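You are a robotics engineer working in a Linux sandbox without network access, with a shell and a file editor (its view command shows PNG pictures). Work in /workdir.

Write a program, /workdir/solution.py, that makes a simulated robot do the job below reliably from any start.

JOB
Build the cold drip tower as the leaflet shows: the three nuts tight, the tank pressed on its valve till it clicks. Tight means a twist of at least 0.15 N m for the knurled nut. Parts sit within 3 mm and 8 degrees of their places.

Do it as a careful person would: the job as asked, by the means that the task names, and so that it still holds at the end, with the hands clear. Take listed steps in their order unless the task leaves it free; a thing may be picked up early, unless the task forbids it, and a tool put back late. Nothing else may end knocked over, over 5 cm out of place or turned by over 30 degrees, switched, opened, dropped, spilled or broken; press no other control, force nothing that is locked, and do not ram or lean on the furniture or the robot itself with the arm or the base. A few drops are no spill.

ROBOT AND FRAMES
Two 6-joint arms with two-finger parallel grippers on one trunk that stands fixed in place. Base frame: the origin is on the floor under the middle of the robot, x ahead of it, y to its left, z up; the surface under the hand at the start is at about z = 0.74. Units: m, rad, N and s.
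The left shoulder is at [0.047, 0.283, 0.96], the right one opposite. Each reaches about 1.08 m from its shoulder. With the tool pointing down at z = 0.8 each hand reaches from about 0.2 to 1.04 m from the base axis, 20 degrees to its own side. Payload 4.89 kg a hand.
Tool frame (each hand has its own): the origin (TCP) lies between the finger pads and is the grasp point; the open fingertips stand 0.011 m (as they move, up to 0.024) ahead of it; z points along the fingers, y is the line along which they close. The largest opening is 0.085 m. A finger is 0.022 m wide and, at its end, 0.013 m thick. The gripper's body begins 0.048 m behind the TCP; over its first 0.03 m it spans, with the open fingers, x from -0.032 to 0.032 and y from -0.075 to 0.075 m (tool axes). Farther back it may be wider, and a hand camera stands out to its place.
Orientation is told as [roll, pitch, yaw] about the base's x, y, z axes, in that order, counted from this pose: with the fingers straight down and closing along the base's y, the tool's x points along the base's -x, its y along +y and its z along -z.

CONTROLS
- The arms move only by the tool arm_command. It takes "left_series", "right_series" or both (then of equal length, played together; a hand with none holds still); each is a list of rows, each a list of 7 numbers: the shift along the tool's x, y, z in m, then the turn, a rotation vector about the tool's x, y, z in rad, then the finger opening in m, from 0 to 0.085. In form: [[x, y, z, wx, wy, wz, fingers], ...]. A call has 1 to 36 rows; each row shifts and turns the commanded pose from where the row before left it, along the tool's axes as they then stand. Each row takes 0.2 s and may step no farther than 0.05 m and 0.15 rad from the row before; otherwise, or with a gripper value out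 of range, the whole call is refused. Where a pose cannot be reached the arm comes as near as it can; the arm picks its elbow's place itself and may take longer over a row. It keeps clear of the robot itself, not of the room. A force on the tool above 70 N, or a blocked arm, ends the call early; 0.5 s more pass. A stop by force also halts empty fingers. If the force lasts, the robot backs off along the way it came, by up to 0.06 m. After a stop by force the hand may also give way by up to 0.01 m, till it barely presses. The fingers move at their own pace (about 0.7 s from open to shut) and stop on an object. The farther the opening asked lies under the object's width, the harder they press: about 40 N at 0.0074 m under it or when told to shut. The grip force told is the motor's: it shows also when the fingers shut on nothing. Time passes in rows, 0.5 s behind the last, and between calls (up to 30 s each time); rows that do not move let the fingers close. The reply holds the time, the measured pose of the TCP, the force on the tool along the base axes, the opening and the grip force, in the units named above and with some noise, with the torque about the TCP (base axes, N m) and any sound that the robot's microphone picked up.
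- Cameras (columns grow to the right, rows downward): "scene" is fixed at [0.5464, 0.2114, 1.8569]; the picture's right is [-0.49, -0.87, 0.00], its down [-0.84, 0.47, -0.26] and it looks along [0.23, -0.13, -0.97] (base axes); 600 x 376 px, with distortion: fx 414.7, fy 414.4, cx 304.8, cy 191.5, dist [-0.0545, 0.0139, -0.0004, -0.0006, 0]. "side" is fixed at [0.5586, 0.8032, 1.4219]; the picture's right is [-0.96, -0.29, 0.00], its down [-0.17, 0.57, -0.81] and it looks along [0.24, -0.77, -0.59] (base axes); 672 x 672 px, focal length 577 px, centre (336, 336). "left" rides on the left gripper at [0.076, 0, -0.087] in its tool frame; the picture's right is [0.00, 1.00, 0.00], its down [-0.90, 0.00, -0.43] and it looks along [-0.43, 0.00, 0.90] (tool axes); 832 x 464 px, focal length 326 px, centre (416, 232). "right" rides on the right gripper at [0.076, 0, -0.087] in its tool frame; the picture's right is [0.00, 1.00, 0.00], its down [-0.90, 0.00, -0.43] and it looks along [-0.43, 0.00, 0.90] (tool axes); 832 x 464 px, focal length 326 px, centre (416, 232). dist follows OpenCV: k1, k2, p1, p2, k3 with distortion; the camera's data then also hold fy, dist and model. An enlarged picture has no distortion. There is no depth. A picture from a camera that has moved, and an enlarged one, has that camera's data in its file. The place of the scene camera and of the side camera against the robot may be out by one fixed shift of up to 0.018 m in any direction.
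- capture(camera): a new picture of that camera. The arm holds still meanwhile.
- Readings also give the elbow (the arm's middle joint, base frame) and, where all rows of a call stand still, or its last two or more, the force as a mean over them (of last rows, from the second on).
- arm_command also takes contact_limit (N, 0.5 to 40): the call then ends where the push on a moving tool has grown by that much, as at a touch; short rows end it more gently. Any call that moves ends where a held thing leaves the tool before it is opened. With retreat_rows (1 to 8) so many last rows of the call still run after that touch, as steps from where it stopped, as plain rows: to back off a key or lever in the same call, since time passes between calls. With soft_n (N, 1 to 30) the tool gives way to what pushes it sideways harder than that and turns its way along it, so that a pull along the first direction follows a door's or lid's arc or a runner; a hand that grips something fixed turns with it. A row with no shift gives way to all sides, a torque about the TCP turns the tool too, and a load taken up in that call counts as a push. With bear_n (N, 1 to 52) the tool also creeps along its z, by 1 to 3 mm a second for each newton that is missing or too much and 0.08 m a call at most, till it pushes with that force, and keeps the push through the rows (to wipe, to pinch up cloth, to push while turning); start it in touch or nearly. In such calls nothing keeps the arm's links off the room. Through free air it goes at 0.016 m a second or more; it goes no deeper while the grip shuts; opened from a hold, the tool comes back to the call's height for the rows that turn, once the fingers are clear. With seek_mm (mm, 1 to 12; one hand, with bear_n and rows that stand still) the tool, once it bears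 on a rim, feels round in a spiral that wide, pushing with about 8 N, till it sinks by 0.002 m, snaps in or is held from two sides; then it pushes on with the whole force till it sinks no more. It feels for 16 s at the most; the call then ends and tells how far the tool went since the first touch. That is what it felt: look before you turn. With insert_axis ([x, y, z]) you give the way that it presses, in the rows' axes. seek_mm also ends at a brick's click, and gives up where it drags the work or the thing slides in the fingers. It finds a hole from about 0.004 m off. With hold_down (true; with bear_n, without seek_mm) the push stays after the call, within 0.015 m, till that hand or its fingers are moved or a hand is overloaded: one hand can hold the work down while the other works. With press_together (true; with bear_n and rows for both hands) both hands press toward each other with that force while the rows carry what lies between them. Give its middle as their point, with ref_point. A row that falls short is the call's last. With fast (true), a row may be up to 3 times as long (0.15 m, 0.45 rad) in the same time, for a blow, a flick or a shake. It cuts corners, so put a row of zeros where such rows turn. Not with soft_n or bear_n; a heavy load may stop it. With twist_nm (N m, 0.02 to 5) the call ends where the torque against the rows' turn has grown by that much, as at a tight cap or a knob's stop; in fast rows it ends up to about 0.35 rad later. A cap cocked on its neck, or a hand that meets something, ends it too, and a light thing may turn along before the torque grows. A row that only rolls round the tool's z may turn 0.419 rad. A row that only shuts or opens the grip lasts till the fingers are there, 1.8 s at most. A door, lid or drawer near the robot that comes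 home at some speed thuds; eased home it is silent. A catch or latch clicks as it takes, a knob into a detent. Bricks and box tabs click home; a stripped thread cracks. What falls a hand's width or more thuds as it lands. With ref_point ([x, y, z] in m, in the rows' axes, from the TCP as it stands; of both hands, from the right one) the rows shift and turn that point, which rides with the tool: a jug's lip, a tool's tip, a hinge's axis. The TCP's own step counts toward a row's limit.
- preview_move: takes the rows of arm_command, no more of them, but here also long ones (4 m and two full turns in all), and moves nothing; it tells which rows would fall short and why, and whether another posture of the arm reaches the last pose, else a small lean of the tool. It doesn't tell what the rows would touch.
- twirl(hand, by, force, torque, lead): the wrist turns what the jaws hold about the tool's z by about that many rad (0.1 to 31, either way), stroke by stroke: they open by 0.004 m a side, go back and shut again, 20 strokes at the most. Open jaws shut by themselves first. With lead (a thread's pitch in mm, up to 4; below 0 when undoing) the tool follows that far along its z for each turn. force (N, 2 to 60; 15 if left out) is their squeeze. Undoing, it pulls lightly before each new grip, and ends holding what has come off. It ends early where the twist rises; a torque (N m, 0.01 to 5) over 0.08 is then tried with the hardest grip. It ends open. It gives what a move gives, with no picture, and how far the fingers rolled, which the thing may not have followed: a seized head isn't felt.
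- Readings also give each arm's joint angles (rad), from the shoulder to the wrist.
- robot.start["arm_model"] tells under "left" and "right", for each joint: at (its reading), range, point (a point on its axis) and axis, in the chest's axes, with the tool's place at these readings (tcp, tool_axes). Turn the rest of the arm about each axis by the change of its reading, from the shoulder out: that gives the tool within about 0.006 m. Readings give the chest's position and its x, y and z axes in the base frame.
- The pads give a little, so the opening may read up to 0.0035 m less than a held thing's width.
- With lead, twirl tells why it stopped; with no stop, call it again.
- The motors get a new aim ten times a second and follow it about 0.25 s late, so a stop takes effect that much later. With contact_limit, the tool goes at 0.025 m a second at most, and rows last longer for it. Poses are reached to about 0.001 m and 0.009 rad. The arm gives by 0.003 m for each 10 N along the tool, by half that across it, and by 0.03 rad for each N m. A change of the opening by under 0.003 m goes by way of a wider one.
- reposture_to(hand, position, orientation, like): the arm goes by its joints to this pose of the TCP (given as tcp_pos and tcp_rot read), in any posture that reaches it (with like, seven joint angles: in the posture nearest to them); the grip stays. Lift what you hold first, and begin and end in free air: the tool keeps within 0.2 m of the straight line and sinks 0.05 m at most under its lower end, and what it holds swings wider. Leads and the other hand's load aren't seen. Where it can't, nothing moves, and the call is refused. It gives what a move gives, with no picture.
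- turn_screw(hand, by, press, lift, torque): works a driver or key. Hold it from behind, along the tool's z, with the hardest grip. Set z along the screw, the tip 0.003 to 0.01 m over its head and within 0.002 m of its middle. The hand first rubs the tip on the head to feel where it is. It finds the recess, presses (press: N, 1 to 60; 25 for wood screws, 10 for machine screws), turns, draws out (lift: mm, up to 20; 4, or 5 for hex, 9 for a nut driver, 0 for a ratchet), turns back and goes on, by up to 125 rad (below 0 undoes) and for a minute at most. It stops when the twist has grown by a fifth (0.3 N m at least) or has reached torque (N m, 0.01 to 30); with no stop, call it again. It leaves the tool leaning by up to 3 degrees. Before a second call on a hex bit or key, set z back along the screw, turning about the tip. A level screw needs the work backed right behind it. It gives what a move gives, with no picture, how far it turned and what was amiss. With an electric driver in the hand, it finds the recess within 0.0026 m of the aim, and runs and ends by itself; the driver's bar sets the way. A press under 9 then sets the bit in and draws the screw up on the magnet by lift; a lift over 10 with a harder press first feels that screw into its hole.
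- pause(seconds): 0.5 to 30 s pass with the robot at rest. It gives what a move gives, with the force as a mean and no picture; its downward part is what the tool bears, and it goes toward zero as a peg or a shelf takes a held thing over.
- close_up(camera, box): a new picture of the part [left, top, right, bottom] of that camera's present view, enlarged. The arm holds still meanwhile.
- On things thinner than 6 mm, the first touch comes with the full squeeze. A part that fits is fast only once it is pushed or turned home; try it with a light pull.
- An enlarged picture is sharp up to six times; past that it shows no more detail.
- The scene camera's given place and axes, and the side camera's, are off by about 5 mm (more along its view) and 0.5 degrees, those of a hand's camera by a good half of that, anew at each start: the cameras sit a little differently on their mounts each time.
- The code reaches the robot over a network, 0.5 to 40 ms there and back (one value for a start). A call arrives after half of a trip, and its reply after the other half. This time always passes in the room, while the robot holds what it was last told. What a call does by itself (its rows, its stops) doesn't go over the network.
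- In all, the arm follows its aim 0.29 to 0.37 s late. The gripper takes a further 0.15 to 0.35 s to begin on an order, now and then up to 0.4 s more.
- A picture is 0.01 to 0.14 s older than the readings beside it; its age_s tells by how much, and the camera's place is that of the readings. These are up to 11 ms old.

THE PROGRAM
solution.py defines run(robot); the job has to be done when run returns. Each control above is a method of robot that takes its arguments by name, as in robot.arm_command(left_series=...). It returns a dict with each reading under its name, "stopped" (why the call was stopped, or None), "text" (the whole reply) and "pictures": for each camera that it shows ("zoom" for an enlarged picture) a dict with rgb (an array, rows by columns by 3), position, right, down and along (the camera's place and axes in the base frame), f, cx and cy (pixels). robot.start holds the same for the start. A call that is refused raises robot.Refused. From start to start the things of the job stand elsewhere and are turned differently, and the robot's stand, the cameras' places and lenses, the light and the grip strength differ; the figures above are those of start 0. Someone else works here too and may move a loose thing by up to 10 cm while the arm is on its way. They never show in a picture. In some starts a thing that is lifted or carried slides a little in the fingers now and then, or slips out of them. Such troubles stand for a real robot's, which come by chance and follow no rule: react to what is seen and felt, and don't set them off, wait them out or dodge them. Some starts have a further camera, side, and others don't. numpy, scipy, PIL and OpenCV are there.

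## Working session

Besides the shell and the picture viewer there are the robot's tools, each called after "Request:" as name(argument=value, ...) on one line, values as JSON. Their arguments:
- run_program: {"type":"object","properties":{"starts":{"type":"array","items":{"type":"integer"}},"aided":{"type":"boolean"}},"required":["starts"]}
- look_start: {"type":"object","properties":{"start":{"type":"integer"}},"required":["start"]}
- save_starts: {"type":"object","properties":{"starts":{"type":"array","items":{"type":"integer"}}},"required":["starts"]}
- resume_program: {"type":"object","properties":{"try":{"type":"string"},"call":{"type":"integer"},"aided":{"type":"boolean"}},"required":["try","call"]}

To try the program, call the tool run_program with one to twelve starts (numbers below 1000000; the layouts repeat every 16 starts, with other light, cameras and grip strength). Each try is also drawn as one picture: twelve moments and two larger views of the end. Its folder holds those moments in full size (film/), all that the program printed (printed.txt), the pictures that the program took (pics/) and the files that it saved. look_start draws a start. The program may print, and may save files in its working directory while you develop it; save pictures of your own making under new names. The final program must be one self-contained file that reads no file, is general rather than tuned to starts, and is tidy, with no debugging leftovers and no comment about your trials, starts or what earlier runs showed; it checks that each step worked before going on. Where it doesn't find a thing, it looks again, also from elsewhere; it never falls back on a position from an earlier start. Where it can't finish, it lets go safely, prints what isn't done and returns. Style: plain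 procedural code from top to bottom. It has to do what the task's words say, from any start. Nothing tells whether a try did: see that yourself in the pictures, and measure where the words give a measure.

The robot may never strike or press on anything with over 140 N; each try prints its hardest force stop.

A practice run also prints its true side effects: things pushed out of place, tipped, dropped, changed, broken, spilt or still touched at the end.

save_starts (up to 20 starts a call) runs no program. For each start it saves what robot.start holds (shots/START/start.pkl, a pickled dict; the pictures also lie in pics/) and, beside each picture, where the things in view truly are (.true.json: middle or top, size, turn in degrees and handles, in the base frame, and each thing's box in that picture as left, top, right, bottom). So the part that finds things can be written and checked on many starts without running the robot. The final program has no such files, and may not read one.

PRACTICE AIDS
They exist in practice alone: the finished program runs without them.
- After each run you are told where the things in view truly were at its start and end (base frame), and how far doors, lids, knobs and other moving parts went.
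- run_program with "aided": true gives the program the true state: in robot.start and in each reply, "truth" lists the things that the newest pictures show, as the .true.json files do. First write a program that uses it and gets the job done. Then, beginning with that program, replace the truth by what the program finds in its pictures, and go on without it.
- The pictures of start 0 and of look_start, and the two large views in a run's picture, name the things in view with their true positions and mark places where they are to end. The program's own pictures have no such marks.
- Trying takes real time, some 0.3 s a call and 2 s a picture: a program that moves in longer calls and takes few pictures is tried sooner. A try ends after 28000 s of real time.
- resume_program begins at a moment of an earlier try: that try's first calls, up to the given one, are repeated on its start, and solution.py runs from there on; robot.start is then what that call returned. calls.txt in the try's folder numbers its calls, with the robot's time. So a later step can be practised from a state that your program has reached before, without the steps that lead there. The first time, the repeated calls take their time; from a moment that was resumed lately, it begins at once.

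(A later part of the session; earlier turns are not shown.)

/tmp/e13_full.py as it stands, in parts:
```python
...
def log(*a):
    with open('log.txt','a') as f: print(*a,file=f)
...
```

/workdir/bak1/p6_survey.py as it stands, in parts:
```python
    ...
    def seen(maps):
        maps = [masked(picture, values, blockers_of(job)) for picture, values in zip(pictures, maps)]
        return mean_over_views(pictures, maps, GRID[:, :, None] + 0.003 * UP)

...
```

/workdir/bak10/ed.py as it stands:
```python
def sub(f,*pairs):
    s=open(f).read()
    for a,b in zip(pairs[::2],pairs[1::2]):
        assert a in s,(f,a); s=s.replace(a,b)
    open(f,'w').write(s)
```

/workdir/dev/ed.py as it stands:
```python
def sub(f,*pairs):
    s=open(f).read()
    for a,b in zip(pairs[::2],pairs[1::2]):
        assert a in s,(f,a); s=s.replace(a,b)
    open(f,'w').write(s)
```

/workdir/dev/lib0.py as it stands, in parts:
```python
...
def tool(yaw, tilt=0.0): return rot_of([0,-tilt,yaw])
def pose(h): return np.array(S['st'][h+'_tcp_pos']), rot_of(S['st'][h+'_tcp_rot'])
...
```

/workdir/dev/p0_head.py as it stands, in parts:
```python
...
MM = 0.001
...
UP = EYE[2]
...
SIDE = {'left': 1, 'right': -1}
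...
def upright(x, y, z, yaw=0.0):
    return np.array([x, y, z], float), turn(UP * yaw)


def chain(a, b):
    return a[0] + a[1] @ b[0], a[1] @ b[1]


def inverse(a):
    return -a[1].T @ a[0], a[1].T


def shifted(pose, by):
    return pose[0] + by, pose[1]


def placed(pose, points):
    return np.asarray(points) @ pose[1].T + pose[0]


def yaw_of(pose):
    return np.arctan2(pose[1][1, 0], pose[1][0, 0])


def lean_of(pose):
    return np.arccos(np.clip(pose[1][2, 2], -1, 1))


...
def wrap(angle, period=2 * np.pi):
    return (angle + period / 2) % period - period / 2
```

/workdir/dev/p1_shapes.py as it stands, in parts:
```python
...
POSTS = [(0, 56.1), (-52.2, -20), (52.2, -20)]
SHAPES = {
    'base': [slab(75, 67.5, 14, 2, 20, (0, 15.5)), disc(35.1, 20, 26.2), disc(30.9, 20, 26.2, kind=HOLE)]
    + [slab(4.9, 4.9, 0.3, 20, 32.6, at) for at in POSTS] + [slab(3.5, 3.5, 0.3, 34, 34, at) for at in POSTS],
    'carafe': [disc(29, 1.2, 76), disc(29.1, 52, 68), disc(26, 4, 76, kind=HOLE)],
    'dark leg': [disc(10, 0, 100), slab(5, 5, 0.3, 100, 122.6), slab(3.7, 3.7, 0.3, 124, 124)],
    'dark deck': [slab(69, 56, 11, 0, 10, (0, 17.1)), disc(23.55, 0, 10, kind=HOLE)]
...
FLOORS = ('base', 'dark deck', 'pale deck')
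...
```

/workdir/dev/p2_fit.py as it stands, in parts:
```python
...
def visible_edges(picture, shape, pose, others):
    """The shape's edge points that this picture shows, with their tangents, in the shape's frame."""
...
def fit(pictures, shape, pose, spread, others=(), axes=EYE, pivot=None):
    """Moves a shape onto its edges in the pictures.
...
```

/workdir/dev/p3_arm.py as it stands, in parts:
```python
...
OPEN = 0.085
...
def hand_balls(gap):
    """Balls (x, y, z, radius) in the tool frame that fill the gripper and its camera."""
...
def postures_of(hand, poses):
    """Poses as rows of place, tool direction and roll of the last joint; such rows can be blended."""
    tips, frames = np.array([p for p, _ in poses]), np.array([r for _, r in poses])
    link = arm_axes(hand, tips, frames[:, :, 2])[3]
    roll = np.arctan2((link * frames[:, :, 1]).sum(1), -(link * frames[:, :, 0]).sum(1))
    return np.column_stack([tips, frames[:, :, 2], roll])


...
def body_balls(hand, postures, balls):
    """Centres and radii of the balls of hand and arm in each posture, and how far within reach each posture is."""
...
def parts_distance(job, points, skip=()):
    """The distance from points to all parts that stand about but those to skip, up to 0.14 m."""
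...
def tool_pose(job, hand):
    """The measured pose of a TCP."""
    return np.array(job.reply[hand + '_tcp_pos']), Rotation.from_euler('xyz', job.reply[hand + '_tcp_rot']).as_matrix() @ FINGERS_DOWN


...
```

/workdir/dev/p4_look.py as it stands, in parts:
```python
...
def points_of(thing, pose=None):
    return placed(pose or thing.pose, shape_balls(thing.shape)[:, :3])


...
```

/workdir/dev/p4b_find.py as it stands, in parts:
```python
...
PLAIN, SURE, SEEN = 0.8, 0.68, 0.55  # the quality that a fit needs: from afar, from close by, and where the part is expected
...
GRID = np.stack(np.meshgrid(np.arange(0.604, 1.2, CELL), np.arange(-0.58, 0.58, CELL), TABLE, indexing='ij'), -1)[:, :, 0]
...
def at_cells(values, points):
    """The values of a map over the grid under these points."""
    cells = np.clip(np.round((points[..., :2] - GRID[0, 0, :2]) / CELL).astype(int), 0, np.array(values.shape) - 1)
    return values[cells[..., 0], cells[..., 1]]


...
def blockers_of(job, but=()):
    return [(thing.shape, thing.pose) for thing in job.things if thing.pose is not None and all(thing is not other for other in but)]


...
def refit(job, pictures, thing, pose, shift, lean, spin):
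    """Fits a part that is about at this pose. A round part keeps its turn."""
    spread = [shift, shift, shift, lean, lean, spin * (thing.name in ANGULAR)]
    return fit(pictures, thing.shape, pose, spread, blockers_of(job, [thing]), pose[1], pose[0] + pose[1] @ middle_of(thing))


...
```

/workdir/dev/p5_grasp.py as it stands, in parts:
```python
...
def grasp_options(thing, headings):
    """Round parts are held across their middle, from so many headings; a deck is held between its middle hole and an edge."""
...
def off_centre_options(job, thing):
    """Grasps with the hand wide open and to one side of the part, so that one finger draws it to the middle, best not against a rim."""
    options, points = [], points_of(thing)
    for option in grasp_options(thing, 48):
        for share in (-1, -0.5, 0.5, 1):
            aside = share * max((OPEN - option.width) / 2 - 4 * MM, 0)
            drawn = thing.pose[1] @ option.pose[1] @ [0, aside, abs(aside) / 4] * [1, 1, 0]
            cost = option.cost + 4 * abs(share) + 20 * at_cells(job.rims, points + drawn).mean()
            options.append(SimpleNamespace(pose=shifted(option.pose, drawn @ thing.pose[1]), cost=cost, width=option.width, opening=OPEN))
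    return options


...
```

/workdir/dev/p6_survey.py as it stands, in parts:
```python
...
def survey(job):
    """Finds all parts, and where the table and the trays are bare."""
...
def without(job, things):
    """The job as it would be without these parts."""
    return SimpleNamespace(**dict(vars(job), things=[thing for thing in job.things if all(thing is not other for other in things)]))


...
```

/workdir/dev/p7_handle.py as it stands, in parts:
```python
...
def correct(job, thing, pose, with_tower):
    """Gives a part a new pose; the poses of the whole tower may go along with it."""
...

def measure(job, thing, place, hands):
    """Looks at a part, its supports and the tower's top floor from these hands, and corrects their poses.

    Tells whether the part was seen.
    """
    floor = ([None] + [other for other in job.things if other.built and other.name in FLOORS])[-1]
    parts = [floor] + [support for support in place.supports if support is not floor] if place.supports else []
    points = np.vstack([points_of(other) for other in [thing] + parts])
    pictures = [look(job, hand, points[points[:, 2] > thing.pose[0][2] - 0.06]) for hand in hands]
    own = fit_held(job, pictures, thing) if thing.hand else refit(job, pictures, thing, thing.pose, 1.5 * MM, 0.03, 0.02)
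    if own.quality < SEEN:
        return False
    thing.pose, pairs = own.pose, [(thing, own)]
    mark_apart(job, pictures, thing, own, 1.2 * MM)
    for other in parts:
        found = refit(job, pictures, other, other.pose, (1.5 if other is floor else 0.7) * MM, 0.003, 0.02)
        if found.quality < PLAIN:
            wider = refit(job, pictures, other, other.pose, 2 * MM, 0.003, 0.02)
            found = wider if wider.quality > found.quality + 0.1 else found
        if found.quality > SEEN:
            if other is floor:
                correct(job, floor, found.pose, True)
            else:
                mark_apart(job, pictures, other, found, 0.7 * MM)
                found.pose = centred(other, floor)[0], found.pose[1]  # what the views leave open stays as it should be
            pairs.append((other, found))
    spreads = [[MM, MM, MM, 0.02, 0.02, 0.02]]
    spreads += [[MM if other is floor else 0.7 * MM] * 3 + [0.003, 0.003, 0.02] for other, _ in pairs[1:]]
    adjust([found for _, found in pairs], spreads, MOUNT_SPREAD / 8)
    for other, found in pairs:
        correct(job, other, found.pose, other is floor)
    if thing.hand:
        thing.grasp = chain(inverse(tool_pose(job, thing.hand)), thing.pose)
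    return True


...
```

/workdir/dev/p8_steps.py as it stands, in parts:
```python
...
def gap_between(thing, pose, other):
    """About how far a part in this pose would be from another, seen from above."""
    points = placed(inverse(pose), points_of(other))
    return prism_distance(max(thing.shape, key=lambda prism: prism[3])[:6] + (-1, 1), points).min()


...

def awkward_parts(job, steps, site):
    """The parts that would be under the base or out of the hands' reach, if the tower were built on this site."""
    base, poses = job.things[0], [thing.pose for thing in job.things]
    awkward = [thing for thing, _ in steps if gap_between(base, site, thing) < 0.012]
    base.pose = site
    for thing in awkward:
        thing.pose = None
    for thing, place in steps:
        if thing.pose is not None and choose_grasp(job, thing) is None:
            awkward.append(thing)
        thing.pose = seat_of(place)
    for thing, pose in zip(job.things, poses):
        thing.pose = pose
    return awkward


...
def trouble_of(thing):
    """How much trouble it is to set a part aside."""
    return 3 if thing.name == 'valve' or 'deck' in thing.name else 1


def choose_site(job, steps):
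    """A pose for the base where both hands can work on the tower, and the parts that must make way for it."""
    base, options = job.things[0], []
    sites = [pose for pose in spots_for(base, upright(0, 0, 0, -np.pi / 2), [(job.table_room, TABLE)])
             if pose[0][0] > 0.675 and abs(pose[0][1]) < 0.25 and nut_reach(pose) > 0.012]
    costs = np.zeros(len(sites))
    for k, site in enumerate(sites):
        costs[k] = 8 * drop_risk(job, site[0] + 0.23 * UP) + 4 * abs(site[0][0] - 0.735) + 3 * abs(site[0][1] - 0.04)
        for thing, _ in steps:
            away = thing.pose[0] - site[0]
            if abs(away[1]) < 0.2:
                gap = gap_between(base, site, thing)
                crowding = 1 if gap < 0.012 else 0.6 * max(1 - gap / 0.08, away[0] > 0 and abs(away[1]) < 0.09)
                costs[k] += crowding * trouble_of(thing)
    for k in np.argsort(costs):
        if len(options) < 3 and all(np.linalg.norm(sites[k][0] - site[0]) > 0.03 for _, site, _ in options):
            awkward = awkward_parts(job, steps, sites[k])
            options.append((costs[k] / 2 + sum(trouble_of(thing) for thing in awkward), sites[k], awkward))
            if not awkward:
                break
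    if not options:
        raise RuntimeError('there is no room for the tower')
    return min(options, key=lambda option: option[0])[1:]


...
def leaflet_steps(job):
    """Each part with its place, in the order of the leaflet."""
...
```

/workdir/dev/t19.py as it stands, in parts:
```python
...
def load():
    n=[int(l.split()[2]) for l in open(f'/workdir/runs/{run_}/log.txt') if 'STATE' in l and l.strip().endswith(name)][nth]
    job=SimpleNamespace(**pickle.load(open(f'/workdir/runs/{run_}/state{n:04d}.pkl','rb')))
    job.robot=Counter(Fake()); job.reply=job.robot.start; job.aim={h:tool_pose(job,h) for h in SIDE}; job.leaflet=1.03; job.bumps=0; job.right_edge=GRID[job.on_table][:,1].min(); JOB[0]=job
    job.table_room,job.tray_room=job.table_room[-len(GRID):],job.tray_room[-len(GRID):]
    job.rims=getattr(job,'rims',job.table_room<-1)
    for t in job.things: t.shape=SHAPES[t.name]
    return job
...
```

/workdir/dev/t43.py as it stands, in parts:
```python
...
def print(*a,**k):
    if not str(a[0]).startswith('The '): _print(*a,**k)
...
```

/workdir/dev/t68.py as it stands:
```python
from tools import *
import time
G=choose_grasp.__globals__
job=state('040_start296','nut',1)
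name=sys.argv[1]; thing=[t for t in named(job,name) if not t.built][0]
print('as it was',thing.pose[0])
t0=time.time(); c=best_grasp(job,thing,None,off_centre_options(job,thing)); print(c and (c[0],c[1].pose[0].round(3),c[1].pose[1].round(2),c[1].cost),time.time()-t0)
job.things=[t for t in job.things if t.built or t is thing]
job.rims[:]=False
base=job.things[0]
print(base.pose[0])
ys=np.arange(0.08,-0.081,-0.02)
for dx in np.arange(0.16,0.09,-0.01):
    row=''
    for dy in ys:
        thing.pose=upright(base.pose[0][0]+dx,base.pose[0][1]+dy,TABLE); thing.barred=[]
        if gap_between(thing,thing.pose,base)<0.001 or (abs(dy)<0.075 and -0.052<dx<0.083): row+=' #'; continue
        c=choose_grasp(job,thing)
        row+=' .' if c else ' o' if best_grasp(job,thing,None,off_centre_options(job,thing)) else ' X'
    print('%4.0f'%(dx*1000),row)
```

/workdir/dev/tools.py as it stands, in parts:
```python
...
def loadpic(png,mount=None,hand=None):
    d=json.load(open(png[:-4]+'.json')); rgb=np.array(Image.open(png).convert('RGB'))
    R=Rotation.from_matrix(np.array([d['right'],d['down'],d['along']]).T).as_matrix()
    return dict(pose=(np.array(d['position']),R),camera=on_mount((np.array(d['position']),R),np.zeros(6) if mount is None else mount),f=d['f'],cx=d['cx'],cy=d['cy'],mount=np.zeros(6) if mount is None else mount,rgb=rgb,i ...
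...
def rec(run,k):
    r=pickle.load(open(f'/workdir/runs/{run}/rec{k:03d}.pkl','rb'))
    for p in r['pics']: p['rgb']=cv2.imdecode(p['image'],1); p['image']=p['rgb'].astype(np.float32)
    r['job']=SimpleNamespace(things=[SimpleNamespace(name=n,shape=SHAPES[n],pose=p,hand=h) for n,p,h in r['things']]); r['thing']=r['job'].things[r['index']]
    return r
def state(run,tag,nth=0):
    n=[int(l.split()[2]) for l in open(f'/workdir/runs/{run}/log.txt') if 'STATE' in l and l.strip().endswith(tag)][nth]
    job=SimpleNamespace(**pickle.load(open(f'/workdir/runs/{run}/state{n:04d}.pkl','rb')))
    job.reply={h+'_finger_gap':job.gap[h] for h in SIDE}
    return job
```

View /workdir/pics/m1.png

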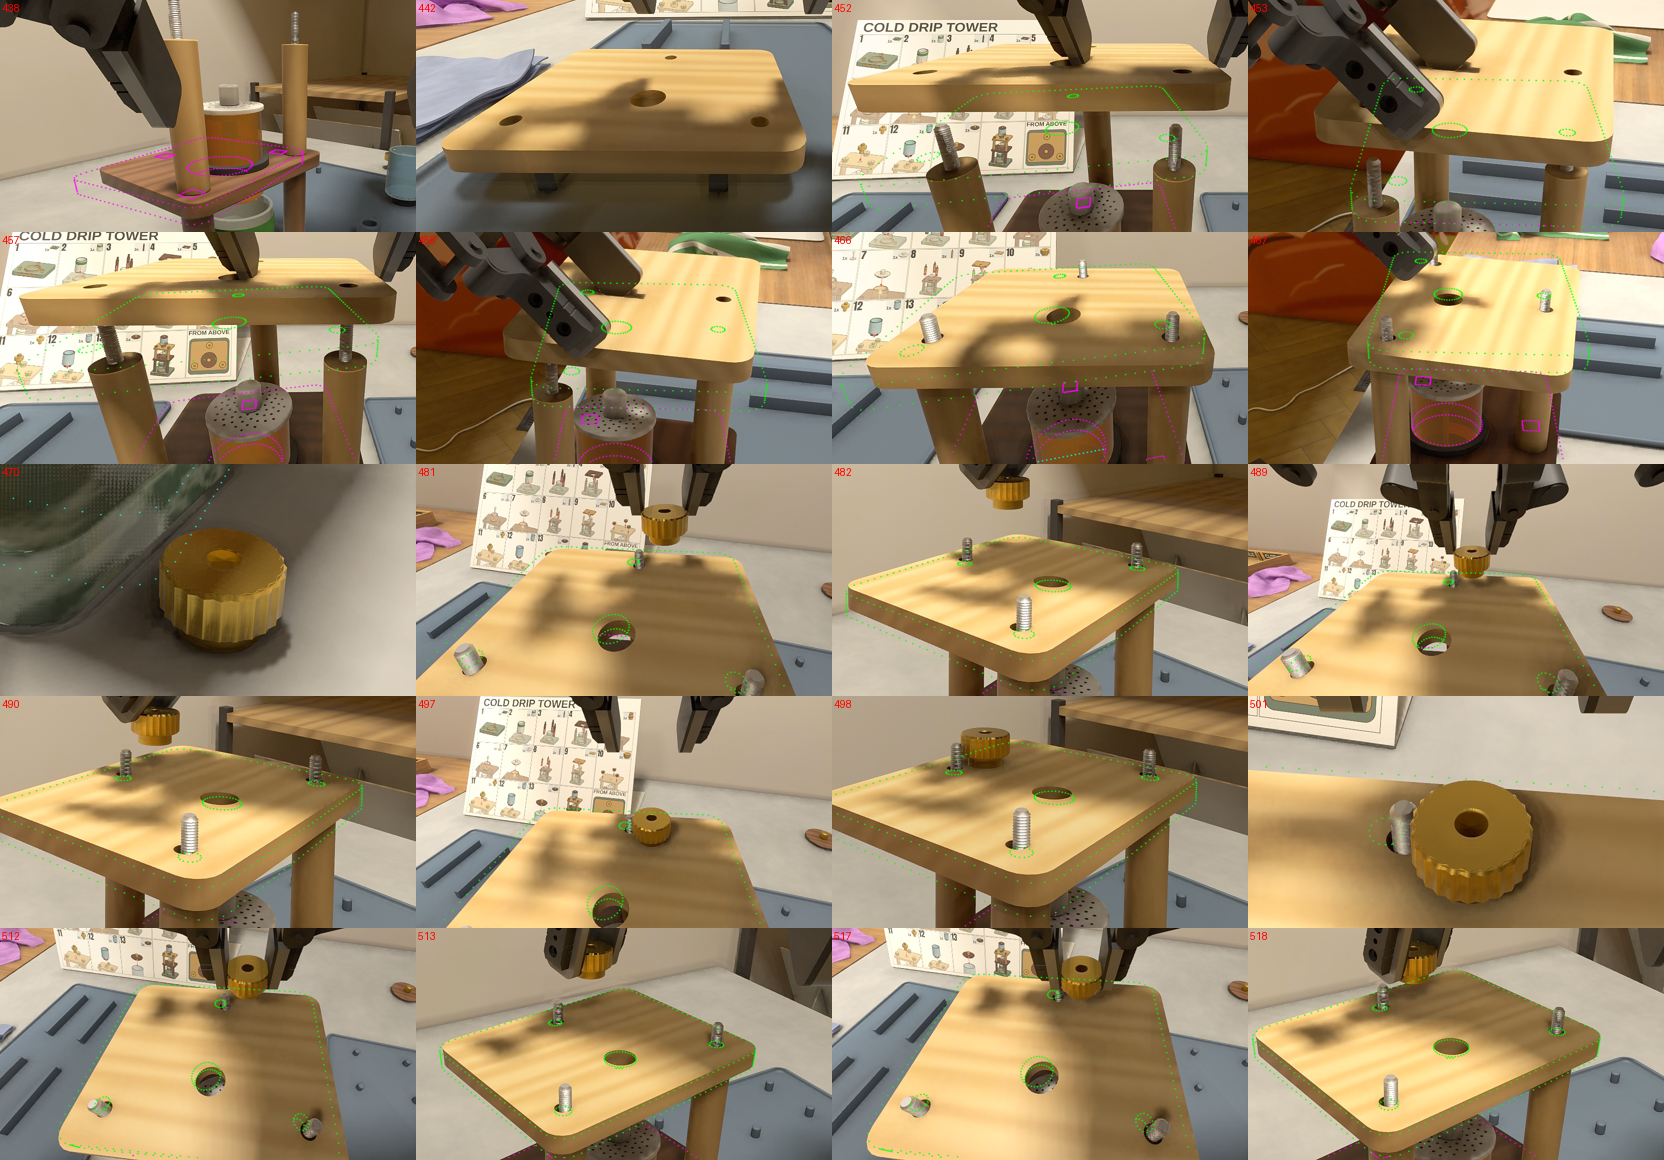

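```bash
cd /workdir/dev; cat > t70.py <<'E'
from tools import *
run='/workdir/runs/044_start301/pics/'
np.set_printoptions(precision=4,suppress=True,linewidth=150)
ps=[loadpic(run+'%d_zoom.png'%n) for n in (466,467)]
best=max((fit(ps,SHAPES['pale deck'],upright(0.744+dx,-0.02+dy,0.955,-np.pi/2),[.005]*3+[.003,.003,.03]) for dx in (-.01,0,.01) for dy in (-.01,0,.01)),key=lambda f:f.quality)
print(best.quality,best.pose[0],np.degrees(yaw_of(best.pose)))
base=upright(*best.pose[0][:2],0.74,yaw_of(best.pose))
p=loadpic(run+'470_zoom.png'); tool=p['hands'][0][1]; print('hover',tool[0],'\n',tool[1],np.degrees(lean_of((0,-tool[1]))))
p2=loadpic(run+'481_zoom.png'); t2=p2['hands'][0][1]; print('over',t2[0],'\n',t2[1])
f=fit([p],SHAPES['nut'],upright(0.845,-0.066,0.74),[.003]*3+[.01,.01,0]); print(f.quality,f.pose[0])
things=[SimpleNamespace(name=n,shape=SHAPES[n],pose=q,hand=None) for n,q in [('base',base),('dark deck',shifted(base,0.12*UP)),('pale deck',shifted(base,0.215*UP))]+[(nm,chain(base,upright(a*MM,b*MM,z))) for a,b in POSTS for nm,z in (('dark leg',0.02),('pale leg',0.13))]]
for hand in SIDE:
  print(hand)
  for dz in (0.035-0.045,0,-0.02,-0.045):
    c,r,s=body_balls(hand,postures_of(hand,[shifted(tool,dz*UP)]),hand_balls(0.034))
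    out=[]
    for t in things:
        d=parts_distance(SimpleNamespace(things=[t]),c[0])-r; out.append('%s %.1f(#%d r%.0f)'%(t.name,d.min()*1000,d.argmin(),r[d.argmin()]*1000)) if d.min()<0.02 else 0
    print(dz,s,out)
E
python3 t70.py; sed -n '436,452p' ../runs/044_start301/calls.txt; grep -n close_up ../runs/044_start301/calls.txt | sed -n '88,96p'; cat ../runs/044_start301/pics/470_zoom.json; ls ../runs/044_start301/film
```

```text
0.7678571428571429 [ 0.7432 -0.0153  0.9541] -91.0347894912372
hover [ 0.8391 -0.0792  0.8138] 
 [[ 0.3957 -0.8659 -0.306 ]
 [-0.6883 -0.5002  0.5254]
 [-0.608   0.0027 -0.7939]] 37.44437366690976
over [ 0.7857 -0.0203  1.0292] 
 [[-0.7613 -0.2524  0.5972]
 [-0.1956  0.9676  0.1596]
 [-0.6182  0.0047 -0.786 ]]
0.9186991869918699 [ 0.8487 -0.0625  0.7355]
left
-0.009999999999999995 [-0.1576] ['base 19.1(#10 r4)', 'pale deck -4.3(#85 r70)', 'pale leg 5.9(#83 r70)', 'pale leg -8.3(#85 r70)']
0 [-0.1586] ['pale deck 3.1(#85 r70)', 'pale leg 14.0(#83 r70)', 'pale leg -1.7(#85 r70)']
-0.02 [-0.1567] ['base 9.1(#10 r4)', 'pale deck -11.7(#85 r70)', 'pale leg -2.0(#83 r70)', 'pale leg -14.6(#85 r70)']
-0.045 [-0.155] ['base -11.1(#5 r4)', 'dark deck 18.0(#70 r27)', 'pale deck -29.9(#85 r70)', 'pale leg -19.9(#83 r70)', 'pale leg -28.5(#85 r70)']
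right
-0.009999999999999995 [0.036] ['base 19.1(#10 r4)']
0 [0.0351] []
-0.02 [0.0368] ['base 9.1(#10 r4)']
-0.045 [0.0382] ['base -11.1(#5 r4)', 'dark deck 18.0(#70 r27)']
436 703.5 s close_up
437 705.0 s arm_command
438 706.6 s arm_command
439 707.6 s arm_command
440 708.6 s arm_command
441 709.5 s arm_command
442 710.5 s arm_command
443 710.6 s close_up
444 710.6 s close_up
445 711.7 s arm_command
446 712.7 s arm_command
447 713.7 s arm_command
448 716.7 s arm_command
449 718.2 s arm_command
450 720.2 s arm_command
451 720.2 s close_up
452 720.3 s close_up
414:414 654.1 s close_up
421:421 666.4 s close_up
422:422 666.4 s close_up
425:425 679.9 s close_up
435:435 703.5 s close_up
436:436 703.5 s close_up
443:443 710.6 s close_up
444:444 710.6 s close_up
451:451 720.2 s close_up
{"position": [0.8959, -0.1773, 0.8357], "right": [-0.8659, -0.5003, 0.0027], "down": [-0.2255, 0.3952, 0.8905], "along": [-0.4465, 0.7705, -0.455], "f": 1452.2, "cx": 551.7, "cy": 458.9, "age_s": 0.017}00_0s.png
01_66s.png
02_101s.png
03_131s.png
04_185s.png
05_262s.png
06_367s.png
07_507s.png
08_700s.png
09_819s.png
10_957s.png
11_1081s.png
```

```bash
cd /workdir/dev; cat > t71.py <<'E'
import re,glob,collections,numpy as np
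D=collections.defaultdict(list); low=[]
for f in sorted(glob.glob('/workdir/runs/04[0]_*/log.txt')+glob.glob('/workdir/runs/03[789]_*/log.txt')):
    name=None
    for l in open(f):
        m=re.search(r'== MOVE (.*?) \[',l)
        if m: name=m.group(1)
        m=re.search(r'meas(\d+) True (.*?) moved',l)
        if m:
            q=m.group(2).split()
            q=q[max([k for k,x in enumerate(q) if x[0]=='H'],default=0)+1:] if any(x[0]=='H' for x in q) else q[1:]
            if not q: continue
            v=[int(x[1:]) for x in q]
            fl=max(v[0],v[1]) if v[0]<80 and len(v)>1 else v[0]
            D[name].append((fl,max(v)))
            if fl<60: low.append((f.split('/')[3],m.group(1),name,q))
for n,v in D.items():
    v=np.array(v); print('%-10s'%n,len(v),'floor pct',np.percentile(v[:,0],[0,1,5,25,50]).round(),'any',np.percentile(v[:,1],[0,1,5,25,50]).round())
print(len(low)); [print(x) for x in low[:30]]
E
python3 t71.py; grep -H SITE ../runs/0[234]*/log.txt | awk -F'start' '{split($2,a,"/"); if (a[1]%16==13) print}' | cut -c1-150
```

```text
carafe     135 floor pct [65. 69. 73. 82. 84.] any [65. 69. 73. 82. 84.]
dark leg   405 floor pct [70. 75. 80. 87. 89.] any [70. 75. 80. 87. 89.]
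dark deck  130 floor pct [68. 71. 79. 84. 89.] any [84. 88. 92. 94. 97.]
cup        126 floor pct [61. 64. 68. 75. 79.] any [61. 64. 68. 75. 79.]
sieve      120 floor pct [60. 61. 66. 77. 81.] any [70. 71. 77. 83. 86.]
plate      116 floor pct [64. 65. 72. 80. 84.] any [67. 73. 78. 81. 88.]
pale leg   446 floor pct [66. 74. 82. 88. 91.] any [82. 84. 87. 91. 94.]
pale deck  114 floor pct [60. 67. 78. 87. 96.] any [ 90.  91.  93.  97. 100.]
nut        501 floor pct [61. 67. 73. 80. 84.] any [62. 71. 77. 87. 92.]
valve      99 floor pct [66. 69. 74. 80. 83.] any [66. 69. 74. 80. 83.]
tank       96 floor pct [65. 68. 75. 83. 88.] any [69. 72. 78. 86. 90.]
lid        96 floor pct [55. 57. 64. 81. 88.] any [57. 64. 69. 83. 89.]
3
('039_start278', '60', 'lid', ['p54', 'p57', 't69', 't69'])
('040_start292', '60', 'lid', ['p53', 'p55', 't70', 't67'])
('040_start292', '61', 'lid', ['p57', 'p57', 't56', 't50'])
../runs/025_start45/log.txt:  31 SITE [688.0 -16.0 740.0] y-90.0 l0.0 ['lid'] cpu 43
../runs/028_start173/log.txt:  27 SITE [688.0 -16.0 740.0] y-90.0 l0.0 [] cpu 30
../runs/029_start189/log.txt:  27 SITE [688.0 -16.0 740.0] y-90.0 l0.0 [] cpu 32
../runs/030_start205/log.txt:  27 SITE [688.0 -16.0 740.0] y-90.0 l0.0 [] cpu 22
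../runs/032_start221/log.txt:  29 SITE [688.0 -16.0 740.0] y-90.0 l0.0 [] cpu 30
../runs/035_start237/log.txt:  30 SITE [688.0 -16.0 740.0] y-90.0 l0.0 [] cpu 52
../runs/037_start253/log.txt:  27 SITE [688.0 -16.0 740.0] y-90.0 l0.0 [] cpu 44
../runs/038_start269/log.txt:  28 SITE [736.0 -16.0 740.0] y-90.0 l0.0 ['cup'] cpu 55
../runs/039_start285/log.txt:  28 SITE [736.0 -16.0 740.0] y-90.0 l0.0 ['cup'] cpu 41
```

```bash
cd /workdir/dev; cat t59.py | head -40; grep -n "def rec" -A22 tools.py; grep -n "def state" -A14 tools.py; nproc
```

```text
from tools import *
import re,collections
from multiprocessing import Pool
ORDER=['base','carafe','dark leg','dark deck','cup','sieve','plate','pale leg','pale deck','nut','valve','tank','lid']
def one(a):
    run,k=a
    r=rec(run,k); job=r['job']; th=r['thing']
    if not th.hand or th.pose[0][2]<0.82 or th.name not in sys.argv[2].split(','): return
    after=[t.pose for t in job.things]
    base=job.things[0]
    for t,p in zip(job.things,r['before']):
        t.pose=p; t.built=t is not th and np.linalg.norm((p[0]-base.pose[0])[:2])<0.075 and ORDER.index(t.name)<=ORDER.index(th.name)
    S={'dark deck':'dark leg','sieve':'cup','plate':'cup','pale leg':'dark leg','pale deck':'pale leg','nut':'pale leg','tank':'valve','lid':'tank'}[th.name]
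    sups=[t for t in job.things if t.name==S]
    H={'dark deck':100,'sieve':4.3,'plate':60,'pale leg':110,'pale deck':85,'nut':102,'tank':32,'lid':72.8}[th.name]
    if 'deck' in th.name: sups.sort(key=lambda t:POSTS.index(post_near(base,t)))
    else: sups=[min(sups,key=lambda t:np.linalg.norm((t.pose[0]-th.pose[0])[:2]))]
    place=place_on(sups,H,5,3)
    pics={p['hand']:p for p in r['pics']}
    g=measure.__globals__; g['look']=lambda job,hand,*a:pics[hand]; g['tool_pose']=lambda job,hand:pics[hand]['tool']
    th.grasp=chain(inverse(pics[th.hand]['tool']),th.pose)
    ok=measure(job,th,place,[p['hand'] for p in r['pics']])
    new=th.pose[0]-seat_of(place)[0]
    for t,p in zip(job.things,after): t.pose=p
    old=th.pose[0]-seat_of(place)[0]
    L=open(f'/workdir/runs/{run}/log.txt').read().split('\n'); i=[n for n,l in enumerate(L) if ' meas%d '%k in l][0]
    nxt=[l for l in L[i+1:i+3] if ' lower ' in l or ' meas' in l][:1]
    res=None
    if nxt and 'lower' in nxt[0]: res=float(re.findall(r'\[(.*?)\]',nxt[0])[0].split()[2])
    return run,k,th.name,len(pics),(new-old)*1000,res
if __name__=='__main__':
    jobs=[(os.path.basename(d),int(f[-7:-4])) for d in sorted(glob.glob('/workdir/runs/'+sys.argv[1]+'*')) for f in sorted(glob.glob(d+'/rec*.pkl'))]
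    with Pool(os.cpu_count()) as p: R=[x for x in p.map(one,jobs,4) if x]
    D=collections.defaultdict(list)
    for run,k,n,np_,d,res in R:
        if res is not None: D[n,np_,res<{'sieve':26,'tank':4.5}.get(n,3.7)].append(np.linalg.norm(d[:2]))
    for k,v in sorted(D.items()): print(k,len(v),np.percentile(v,[50,90,100]).round(2))
    for x in R:
        if x[5] is not None and np.linalg.norm(x[4][:2])>0.9 and x[0]!='039_start284': print(x[:4],x[4].round(1),x[5])
    print([(x[1],x[4].round(1).tolist()) for x in R if x[0]=='039_start284' and x[2]=='nut'][:8])
99:def rec(run,k):
100-    r=pickle.load(open(f'/workdir/runs/{run}/rec{k:03d}.pkl','rb'))
101-    for p in r['pics']: p['rgb']=cv2.imdecode(p['image'],1); p['image']=p['rgb'].astype(np.float32)
102-    r['job']=SimpleNamespace(things=[SimpleNamespace(name=n,shape=SHAPES[n],pose=p,hand=h) for n,p,h in r['things']]); r['thing']=r['job'].things[r['index']]
103-    return r
104-def state(run,tag,nth=0):
105-    n=[int(l.split()[2]) for l in open(f'/workdir/runs/{run}/log.txt') if 'STATE' in l and l.strip().endswith(tag)][nth]
106-    job=SimpleNamespace(**pickle.load(open(f'/workdir/runs/{run}/state{n:04d}.pkl','rb')))
107-    job.reply={h+'_finger_gap':job.gap[h] for h in SIDE}
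108-    return job
104:def state(run,tag,nth=0):
105-    n=[int(l.split()[2]) for l in open(f'/workdir/runs/{run}/log.txt') if 'STATE' in l and l.strip().endswith(tag)][nth]
106-    job=SimpleNamespace(**pickle.load(open(f'/workdir/runs/{run}/state{n:04d}.pkl','rb')))
107-    job.reply={h+'_finger_gap':job.gap[h] for h in SIDE}
108-    return job
2
```

```bash
cd /workdir/dev; python3 - <<'E'
from ed import sub
sub('p7_handle.py',
'''def measure(job, thing, place, hands):
    """Looks at a part, its supports and the tower's top floor from these hands, and corrects their poses.

    Tells whether the part was seen.
    """''',
'''def fit_pushed(job, pictures, floor):
    """Fits the top floor of a tower that may have been pushed and turned a little on the table."""
    loose, spread = without(job, [other for other in job.things if other.built]), [8 * MM, 8 * MM, 0.7 * MM, 0.003, 0.003, 0.07]
    starts = [chain(floor.pose, upright(x, y, 0, spin)) for x, y in [(0, 0), (0.018, 0), (-0.018, 0), (0, 0.018), (0, -0.018)]
              for spin in (0, -0.16, 0.16)]
    rough = max((fit(pictures, floor.shape, start, spread, blockers_of(loose)) for start in starts), key=lambda one: one.quality)
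    before = floor.pose
    correct(job, floor, rough.pose, True)
    found = refit(job, pictures, floor, floor.pose, 1.5 * MM, 0.003, 0.02)
    correct(job, floor, before, True)
    return found


def fit_support(job, pictures, support, is_floor):
    """Fits a part of the tower where it should be and, if it shows badly there, farther round."""
    found = refit(job, pictures, support, support.pose, (1.5 if is_floor else 0.7) * MM, 0.003, 0.02)
    if found.quality < PLAIN:
        wider = refit(job, pictures, support, support.pose, 2 * MM, 0.003, 0.02)
        found = wider if wider.quality > found.quality + 0.1 else found
    if found.quality < SURE and is_floor:
        pushed = fit_pushed(job, pictures, support)
        found = pushed if pushed.quality > found.quality + 0.1 else found
    return found


def measure(job, thing, place, hands):
    """Looks at a part, its supports and the tower's top floor from these hands, and corrects their poses.

    Tells whether the part and the tower were seen.
    """''',
'''        found = refit(job, pictures, other, other.pose, (1.5 if other is floor else 0.7) * MM, 0.003, 0.02)
        if found.quality < PLAIN:
            wider = refit(job, pictures, other, other.pose, 2 * MM, 0.003, 0.02)
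            found = wider if wider.quality > found.quality + 0.1 else found
        if found.quality > SEEN:
''','''        found = fit_support(job, pictures, other, other is floor)
        if found.quality > SEEN:
''',
'''        thing.grasp = chain(inverse(tool_pose(job, thing.hand)), thing.pose)
    return True
''','''        thing.grasp = chain(inverse(tool_pose(job, thing.hand)), thing.pose)
    return len(pairs) > 1 or not parts
''')
E
cat > t72.py <<'E'
from tools import *
import time,re,collections
from multiprocessing import Pool
ORDER=['base','carafe','dark leg','dark deck','cup','sieve','plate','pale leg','pale deck','nut','valve','tank','lid']
def one(a):
    run,k=a
    r=rec(run,k); job=r['job']; th=r['thing']; base=job.things[0]
    if not th.hand or th is base or np.linalg.norm((th.pose[0]-base.pose[0])[:2])>0.075: return
    for t in job.things: t.built=t is not th and np.linalg.norm((t.pose[0]-base.pose[0])[:2])<0.075 and ORDER.index(t.name)<=ORDER.index(th.name)
    floor=[t for t in job.things if t.built and t.name in FLOORS][-1]; true=floor.pose
    q0=refit(job,r['pics'],floor,true,1.5*MM,.003,.02).quality
    p0=fit_pushed(job,r['pics'],floor)
    g=np.random.default_rng(k+int(run[-3:])*100); a=g.uniform(0,7); d=g.uniform(0.004,0.025); s=g.uniform(-0.2,0.2)
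    correct(job,floor,chain(true,upright(d*np.cos(a),d*np.sin(a),0,s)),True)
    q1=refit(job,r['pics'],floor,floor.pose,2*MM,.003,.02).quality
    t0=time.process_time(); f=fit_support(job,r['pics'],floor,True)
    return run,k,th.name,q0,p0.quality,np.linalg.norm(p0.pose[0]-true[0])*1000,d*1000,np.degrees(s),q1,f.quality,np.linalg.norm(f.pose[0]-true[0])*1000,np.degrees(wrap(yaw_of(f.pose)-yaw_of(true))),time.process_time()-t0
if __name__=='__main__':
    jobs=[(os.path.basename(d),int(f[-7:-4])) for d in sorted(glob.glob('/workdir/runs/040*')) for f in sorted(glob.glob(d+'/rec*.pkl'))][::int(sys.argv[1])]
    with Pool(2) as p:
        for x in p.imap(one,jobs):
            if x: print('%s %2d %-9s q0 %.2f wide0 %.2f e%.1f | push %2.0f %3.0f narrow %.2f -> %.2f err %.1f %.1f  %.1fs'%x,flush=True)
E
timeout 280 python3 t72.py 13
```

```text
040_start288 14 dark leg  q0 0.90 wide0 0.90 e0.0 | push 14   6 narrow 0.45 -> 0.90 err 0.1 0.0  6.8s
040_start288 27 plate     q0 0.93 wide0 0.92 e0.1 | push 14  -2 narrow 0.45 -> 0.93 err 0.1 0.0  7.1s
040_start288 53 valve     q0 0.81 wide0 0.83 e0.4 | push  8   3 narrow 0.67 -> 0.83 err 0.4 0.1  6.3s
040_start289  5 carafe    q0 0.86 wide0 0.86 e0.2 | push 10   4 narrow 0.56 -> 0.86 err 0.2 0.0  6.6s
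040_start289 18 dark deck q0 0.95 wide0 0.83 e0.6 | push 13   1 narrow 0.62 -> 0.80 err 0.8 14.7  2.6s
040_start289 31 pale leg  q0 0.90 wide0 0.90 e0.2 | push 13   1 narrow 0.46 -> 0.90 err 0.2 0.0  5.0s
040_start289 44 nut       q0 0.86 wide0 0.85 e0.1 | push 12   1 narrow 0.44 -> 0.86 err 0.1 0.0  6.1s
040_start290  7 carafe    q0 0.82 wide0 0.82 e0.1 | push 12   4 narrow 0.49 -> 0.81 err 0.1 -0.0  6.1s
040_start290 33 pale leg  q0 0.90 wide0 0.89 e0.0 | push 13   3 narrow 0.73 -> 0.74 err 11.4 1.1  0.4s
040_start290 46 pale deck q0 0.93 wide0 0.95 e0.2 | push 11  -7 narrow 0.51 -> 0.96 err 0.3 0.1  3.4s
040_start291 17 dark deck q0 0.90 wide0 0.74 e1.9 | push  4   5 narrow 0.75 -> 0.77 err 6.5 5.4  0.1s
040_start291 30 pale leg  q0 0.89 wide0 0.89 e0.3 | push 10  -4 narrow 0.63 -> 0.88 err 0.3 0.1  4.9s
040_start291 43 pale deck q0 0.83 wide0 0.52 e12.1 | push  4   9 narrow 0.56 -> 0.63 err 3.5 7.8  2.7s
040_start292  4 carafe    q0 0.81 wide0 0.82 e0.1 | push 19   0 narrow 0.53 -> 0.81 err 0.1 0.1  6.6s
040_start292 30 pale leg  q0 0.83 wide0 0.83 e0.3 | push 23 -11 narrow 0.42 -> 0.83 err 0.3 -0.0  4.9s
040_start292 56 tank      q0 0.85 wide0 0.85 e0.4 | push 17   9 narrow 0.47 -> 0.86 err 0.4 -0.0  4.1s
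040_start293 21 sieve     q0 0.88 wide0 0.87 e0.2 | push  8  -3 narrow 0.81 -> 0.81 err 0.2 -0.0  0.4s
040_start293 34 pale leg  q0 0.94 wide0 0.94 e0.2 | push 18  -3 narrow 0.56 -> 0.95 err 0.2 0.1  3.8s
040_start293 47 nut       q0 0.88 wide0 0.87 e0.2 | push 10  -4 narrow 0.51 -> 0.87 err 0.2 0.1  4.5s
040_start294 27 pale leg  q0 0.93 wide0 0.94 e0.1 | push 21  -8 narrow 0.43 -> 0.94 err 0.1 -0.0  5.4s
040_start294 40 nut       q0 0.80 wide0 0.80 e0.3 | push  4 -11 narrow 0.43 -> 0.81 err 0.3 0.1  5.7s
040_start295  7 dark leg  q0 0.81 wide0 0.82 e0.4 | push 20   8 narrow 0.39 -> 0.83 err 0.4 -0.1  5.5s
040_start295 33 pale leg  q0 0.88 wide0 0.88 e0.1 | push 19  -5 narrow 0.50 -> 0.89 err 0.1 -0.0  5.0s
040_start295 46 nut       q0 0.84 wide0 0.84 e0.2 | push 17  -2 narrow 0.38 -> 0.83 err 0.2 -0.0  5.0s
040_start295 59 lid       q0 0.91 wide0 0.94 e0.4 | push 14  -3 narrow 0.41 -> 0.93 err 0.4 0.3  2.7s
040_start296 24 plate     q0 0.79 wide0 0.79 e0.1 | push 18  -8 narrow 0.43 -> 0.81 err 0.1 0.0  5.9s
040_start296 37 pale deck q0 0.95 wide0 0.98 e0.2 | push  9  -7 narrow 0.42 -> 0.49 err 22.2 1.8  3.5s
040_start297  8 dark leg  q0 0.89 wide0 0.89 e0.1 | push  5   7 narrow 0.54 -> 0.88 err 0.1 0.1  6.0s
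040_start297 21 cup       q0 0.80 wide0 0.80 e0.2 | push 10  -6 narrow 0.54 -> 0.81 err 0.2 -0.0  5.4s
040_start297 60 lid       q0 0.85 wide0 0.89 e0.4 | push 24   1 narrow 0.21 -> 0.91 err 0.4 -0.1  3.5s
040_start298 12 dark leg  q0 0.88 wide0 0.88 e0.1 | push 15  -6 narrow 0.58 -> 0.88 err 0.1 -0.1  6.0s
040_start298 38 pale leg  q0 0.96 wide0 0.97 e0.2 | push 20   0 narrow 0.51 -> 0.96 err 0.2 0.0  5.5s
040_start299 13 dark leg  q0 0.92 wide0 0.92 e0.2 | push  5   4 narrow 0.70 -> 0.68 err 3.0 3.3  0.5s
040_start299 39 nut       q0 0.81 wide0 0.83 e0.3 | push 24  -3 narrow 0.42 -> 0.81 err 0.3 0.0  4.1s
```

```bash
cd /workdir/dev; python3 - <<'E'
from ed import sub
sub('p5_grasp.py',
'''    """Grasps with the hand wide open and to one side of the part, so that one finger draws it to the middle, best not against a rim."""
    options, points = [], points_of(thing)
    for option in grasp_options(thing, 48):
        for share in (-1, -0.5, 0.5, 1):
            aside = share * max((OPEN - option.width) / 2 - 4 * MM, 0)
            drawn = thing.pose[1] @ option.pose[1] @ [0, aside, abs(aside) / 4] * [1, 1, 0]
            cost = option.cost + 4 * abs(share) + 20 * at_cells(job.rims, points + drawn).mean()
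            options.append(SimpleNamespace(pose=shifted(option.pose, drawn @ thing.pose[1]), cost=cost, width=option.width, opening=OPEN))
    return options
''',
'''    """Grasps with the hand wide open and to one side of the part, so that one finger draws it to the middle.

    They cost more where the part would meet a rim, or the shutting fingers another part.
    """
    options, points, shares = [], points_of(thing), np.array([-1, -0.5, 0.5, 1])
    for option in grasp_options(thing, 48):
        tool, asides = chain(thing.pose, option.pose), shares * max((OPEN - option.width) / 2 - 4 * MM, 0)
        draws = (np.outer(asides, tool[1][:, 1]) + np.outer(np.abs(asides) / 4, tool[1][:, 2])) * [1, 1, 0]
        sweep = np.vstack([hand_balls(gap) for gap in np.linspace(option.width, OPEN, 4)[:3]])
        room = (parts_distance(job, placed(tool, sweep[:, :3]) + draws[:, None], [thing]) - sweep[:, 3]).min(1)
        costs = option.cost + 4 * np.abs(shares) + 20 * at_cells(job.rims, points + draws[:, None]).mean(1) + np.maximum(1 - room / MM, 0)
        options += [SimpleNamespace(pose=shifted(option.pose, draw @ thing.pose[1]), cost=cost, width=option.width, opening=OPEN)
                    for draw, cost in zip(draws, costs)]
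    return options
''')
sub('p8_steps.py',
'''    """The parts that would be under the base or out of the hands' reach, if the tower were built on this site."""
    base, poses = job.things[0], [thing.pose for thing in job.things]
    awkward = [thing for thing, _ in steps if gap_between(base, site, thing) < 0.012]
''',
'''    """The parts that would be under the base, close behind it or out of the hands' reach, if the tower were built on this site."""
    base, poses = job.things[0], [thing.pose for thing in job.things]
    awkward = [thing for thing, _ in steps if crowds(base, site, thing)]
''',
'''def awkward_parts(''',
'''def crowds(base, site, thing):
    """Tells whether a part would be under the base on this site, or too close to it; behind it the hands need the most room."""
    return min(gap_between(base, shifted(site, np.array([back, 0, 0])), thing) for back in (0, 0.02)) < 0.012


def awkward_parts(''',
'''                gap = gap_between(base, site, thing)
                crowding = 1 if gap < 0.012 else 0.6 * max(1 - gap / 0.08, away[0] > 0 and abs(away[1]) < 0.09)
                costs[k] += crowding * trouble_of(thing)
''',
'''                gap = gap_between(base, site, thing)
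                crowding = 0.6 * max(1 - gap / 0.08, away[0] > 0 and abs(away[1]) < 0.09)
                costs[k] += (1 if gap < 0.04 and crowds(base, site, thing) else crowding) * trouble_of(thing)
''')
E
cat > t73.py <<'E'
from tools import *
import collections
from multiprocessing import Pool
ORDER=['base','carafe','dark leg','dark deck','cup','sieve','plate','pale leg','pale deck','nut','valve','tank','lid']
def one(a):
    run,k=a
    r=rec(run,k); job=r['job']; th=r['thing']; base=job.things[0]
    if th is base or np.linalg.norm((th.pose[0]-base.pose[0])[:2])>0.075: return
    for t in job.things: t.built=t is not th and np.linalg.norm((t.pose[0]-base.pose[0])[:2])<0.075 and ORDER.index(t.name)<=ORDER.index(th.name)
    floor=[t for t in job.things if t.built and t.name in FLOORS][-1]
    return th.name,sum(len(visible_edges(p,floor.shape,floor.pose,blockers_of(job,[floor]))[0]) for p in r['pics'])
if __name__=='__main__':
    jobs=[(os.path.basename(d),int(f[-7:-4])) for d in sorted(glob.glob('/workdir/runs/040*')) for f in sorted(glob.glob(d+'/rec*.pkl'))][::2]
    D=collections.defaultdict(list)
    with Pool(2) as p:
        for x in p.map(one,jobs):
            if x: D[x[0]].append(x[1])
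    for n,v in D.items(): print(n,np.percentile(v,[0,10,50,90,100]))
E
python3 t73.py; cat t17.py | head -60
```

```text
carafe [ 948.   969.6  990.  1008.6 1053. ]
dark leg [427.  507.8 676.  835.  902. ]
dark deck [ 35.   54.6  87.  136.  176. ]
cup [401.  407.6 479.  526.8 540. ]
sieve [394.  398.  409.  449.4 458. ]
plate [322. 378. 398. 430. 445.]
pale leg [304.  310.  349.  374.5 390. ]
pale deck [ 26.   26.8  41.   95.6 115. ]
nut [228.  366.8 417.5 446.  467. ]
valve [315. 319. 351. 389. 391.]
tank [212.  217.  299.  318.4 321. ]
lid [ 63.   72.   97.  137.5 145. ]
# dry run with the survey replaced by stored poses and all fits succeeding
import sys,os,json,glob,pickle
s=int(sys.argv[1]); os.makedirs('/tmp/f_start%d'%s,exist_ok=True); os.chdir('/tmp/f_start%d'%s); open('log.txt','w')
src=open('/workdir/dev/t6.py').read().split('for v in')[0]; exec(src)
V=pickle.load(open(sys.argv[2],'rb')) if len(sys.argv)>2 else None
def survey(job):
    JOB[0]=job
    pics=take_round(job)
    for t,(k,q) in zip(job.things,V['things']): t.pose=q
    job.table_room,job.tray_room=V['table_room'],V['tray_room']; job.right_edge=GRID[V['on_table']][:,1].min(); job.rims=V.get('rims',V['table_room']<-1)
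def fit(pictures,shape,pose,*a,**k): return SimpleNamespace(pose=pose,quality=0.9,marks=[])
_ac=Fake.arm_command
def ac(s,**k):
    job=JOB[0]
    for h in SIDE:
        rows=k.get(h+'_series')
        if rows and 'contact_limit' in k and STOP[0] is not None: k[h+'_series']=[list(np.array(STOP[0])/36)+[0,0,0,rows[0][6]]]*36
    r=_ac(s,**k)
    for h in SIDE:
        if k.get(h+'_series') and WID[0] and WID[0][0]==h and r[h+'_finger_gap']<WID[0][1]: r[h+'_finger_gap']=WID[0][1]-0.002
    return r
STOP=[None];WID=[None];Fake.arm_command=ac
_pu=pick_up
def pick_up(job,thing,hand,o): WID[0]=(hand,o.width); return _pu(job,thing,hand,o)
def lower(job,thing,place): straight(job,thing.hand,shifted(job.aim[thing.hand],-UP*(thing.pose[0][2]-seat_of(place)[0][2]))); return 0
_lg=let_go
def let_go(job,thing,h): WID[0]=None; _lg(job,thing,h)
Fake.twirl=lambda s,**k: dict(s.now,text='twist')
run(Fake()); os.system("grep -v 'meas[0-9]\\|lower\\|=> True' log.txt | cut -c1-110")
```

```bash
cd /workdir/dev; python3 - <<'E'
from ed import sub
sub('p7_handle.py',
'''        found = pushed if pushed.quality > found.quality + 0.1 else found
''','''        if pushed.quality > found.quality + 0.1 and sum(len(mark[1]) for mark in pushed.marks) > 200:  # a glimpse would fit anywhere
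            found = pushed
''')
E
cat > t74.py <<'E'
from tools import *
from multiprocessing import Pool
import time
def one(run):
    job=state(run,'base') if False else None
    V=pickle.load(open(f'/workdir/runs/{run}/survey.pkl','rb'))
    job=SimpleNamespace(leaflet=1.03,right_edge=GRID[V['on_table']][:,1].min(),table_room=V['table_room'],tray_room=V['tray_room'],rims=V['rims'],
        things=[SimpleNamespace(name=n,shape=SHAPES[n],pose=p,hand=None,built=False,barred=[]) for n,p in V['things']])
    t0=time.process_time(); site,aw=choose_site(job,leaflet_steps(job))
    old=[l.strip()[:90] for l in open(f'/workdir/runs/{run}/log.txt') if 'SITE' in l][0]
    return '%s L%d new %s %s %.0fs | %s'%(run,int(run[-3:])%16,(site[0][:2]*1000).round(),[t.name for t in aw],time.process_time()-t0,old)
if __name__=='__main__':
    runs=['040_start%d'%s for s in range(288,300)]+['039_start%d'%s for s in range(284,288)]
    with Pool(2) as p:
        for x in p.imap(one,runs): print(x,flush=True)
E
python3 t74.py; python3 t68.py nut | tail -11
```

```text
040_start288 L0 new [772.  80.] ['nut'] 6s | 28 SITE [772.0 80.0 740.0] y-90.0 l0.0 ['nut'] cpu 43
040_start289 L1 new [796. 128.] ['plate'] 6s | 28 SITE [796.0 128.0 740.0] y-90.0 l0.0 ['plate'] cpu 45
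040_start290 L2 new [772.  68.] ['plate'] 5s | 28 SITE [772.0 68.0 740.0] y-90.0 l0.0 ['plate'] cpu 47
040_start291 L3 new [772.  68.] ['nut'] 5s | 28 SITE [772.0 68.0 740.0] y-90.0 l0.0 ['nut'] cpu 49
040_start292 L4 new [784. 116.] [] 2s | 27 SITE [796.0 128.0 740.0] y-90.0 l0.0 [] cpu 39
040_start293 L5 new [772.  68.] [] 3s | 28 SITE [772.0 68.0 740.0] y-90.0 l0.0 [] cpu 39
040_start294 L6 new [784.  92.] [] 3s | 27 SITE [784.0 92.0 740.0] y-90.0 l0.0 [] cpu 40
040_start295 L7 new [796. 128.] [] 2s | 28 SITE [796.0 128.0 740.0] y-90.0 l0.0 [] cpu 38
040_start296 L8 new [796. 176.] ['nut'] 6s | 27 SITE [772.0 140.0 740.0] y-90.0 l0.0 [] cpu 48
040_start297 L9 new [784.  92.] ['plate', 'nut'] 5s | 28 SITE [748.0 -16.0 740.0] y-90.0 l0.0 ['lid'] cpu 47
040_start298 L10 new [760. -40.] ['pale deck', 'nut'] 5s | 28 SITE [760.0 -40.0 740.0] y-90.0 l0.0 ['pale deck', 'nut'] cpu 44
040_start299 L11 new [784.  92.] [] 2s | 28 SITE [784.0 92.0 740.0] y-90.0 l0.0 [] cpu 39
039_start284 L12 new [724. -52.] ['cup', 'tank'] 5s | 96 SITE [760.0 68.0 740.0] y-90.0 l0.0 [] cpu 50
039_start285 L13 new [760. -40.] ['cup', 'nut'] 4s | 28 SITE [736.0 -16.0 740.0] y-90.0 l0.0 ['cup'] cpu 41
039_start286 L14 new [760.  44.] [] 5s | 28 SITE [760.0 44.0 740.0] y-90.0 l0.0 [] cpu 42
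039_start287 L15 new [772.  80.] ['nut'] 6s | 27 SITE [772.0 80.0 740.0] y-90.0 l0.0 ['nut'] cpu 45
       [ 0.93, -0.26, -0.25],
       [-0.26,  0.  , -0.97]]), np.float64(2.2617993877991496)) 3.1171908378601074
[0.77148347 0.13731245 0.73880565]
 160  . . . . . . . . .
 150  . . . . . . . . .
 140  . . . . . . . . .
 130  . . . . . . . . .
 120  . . . . . . . . .
 110  . . . . . o o o .
 100  . o o X X X X o o
  90  . # # # # X # # o
```

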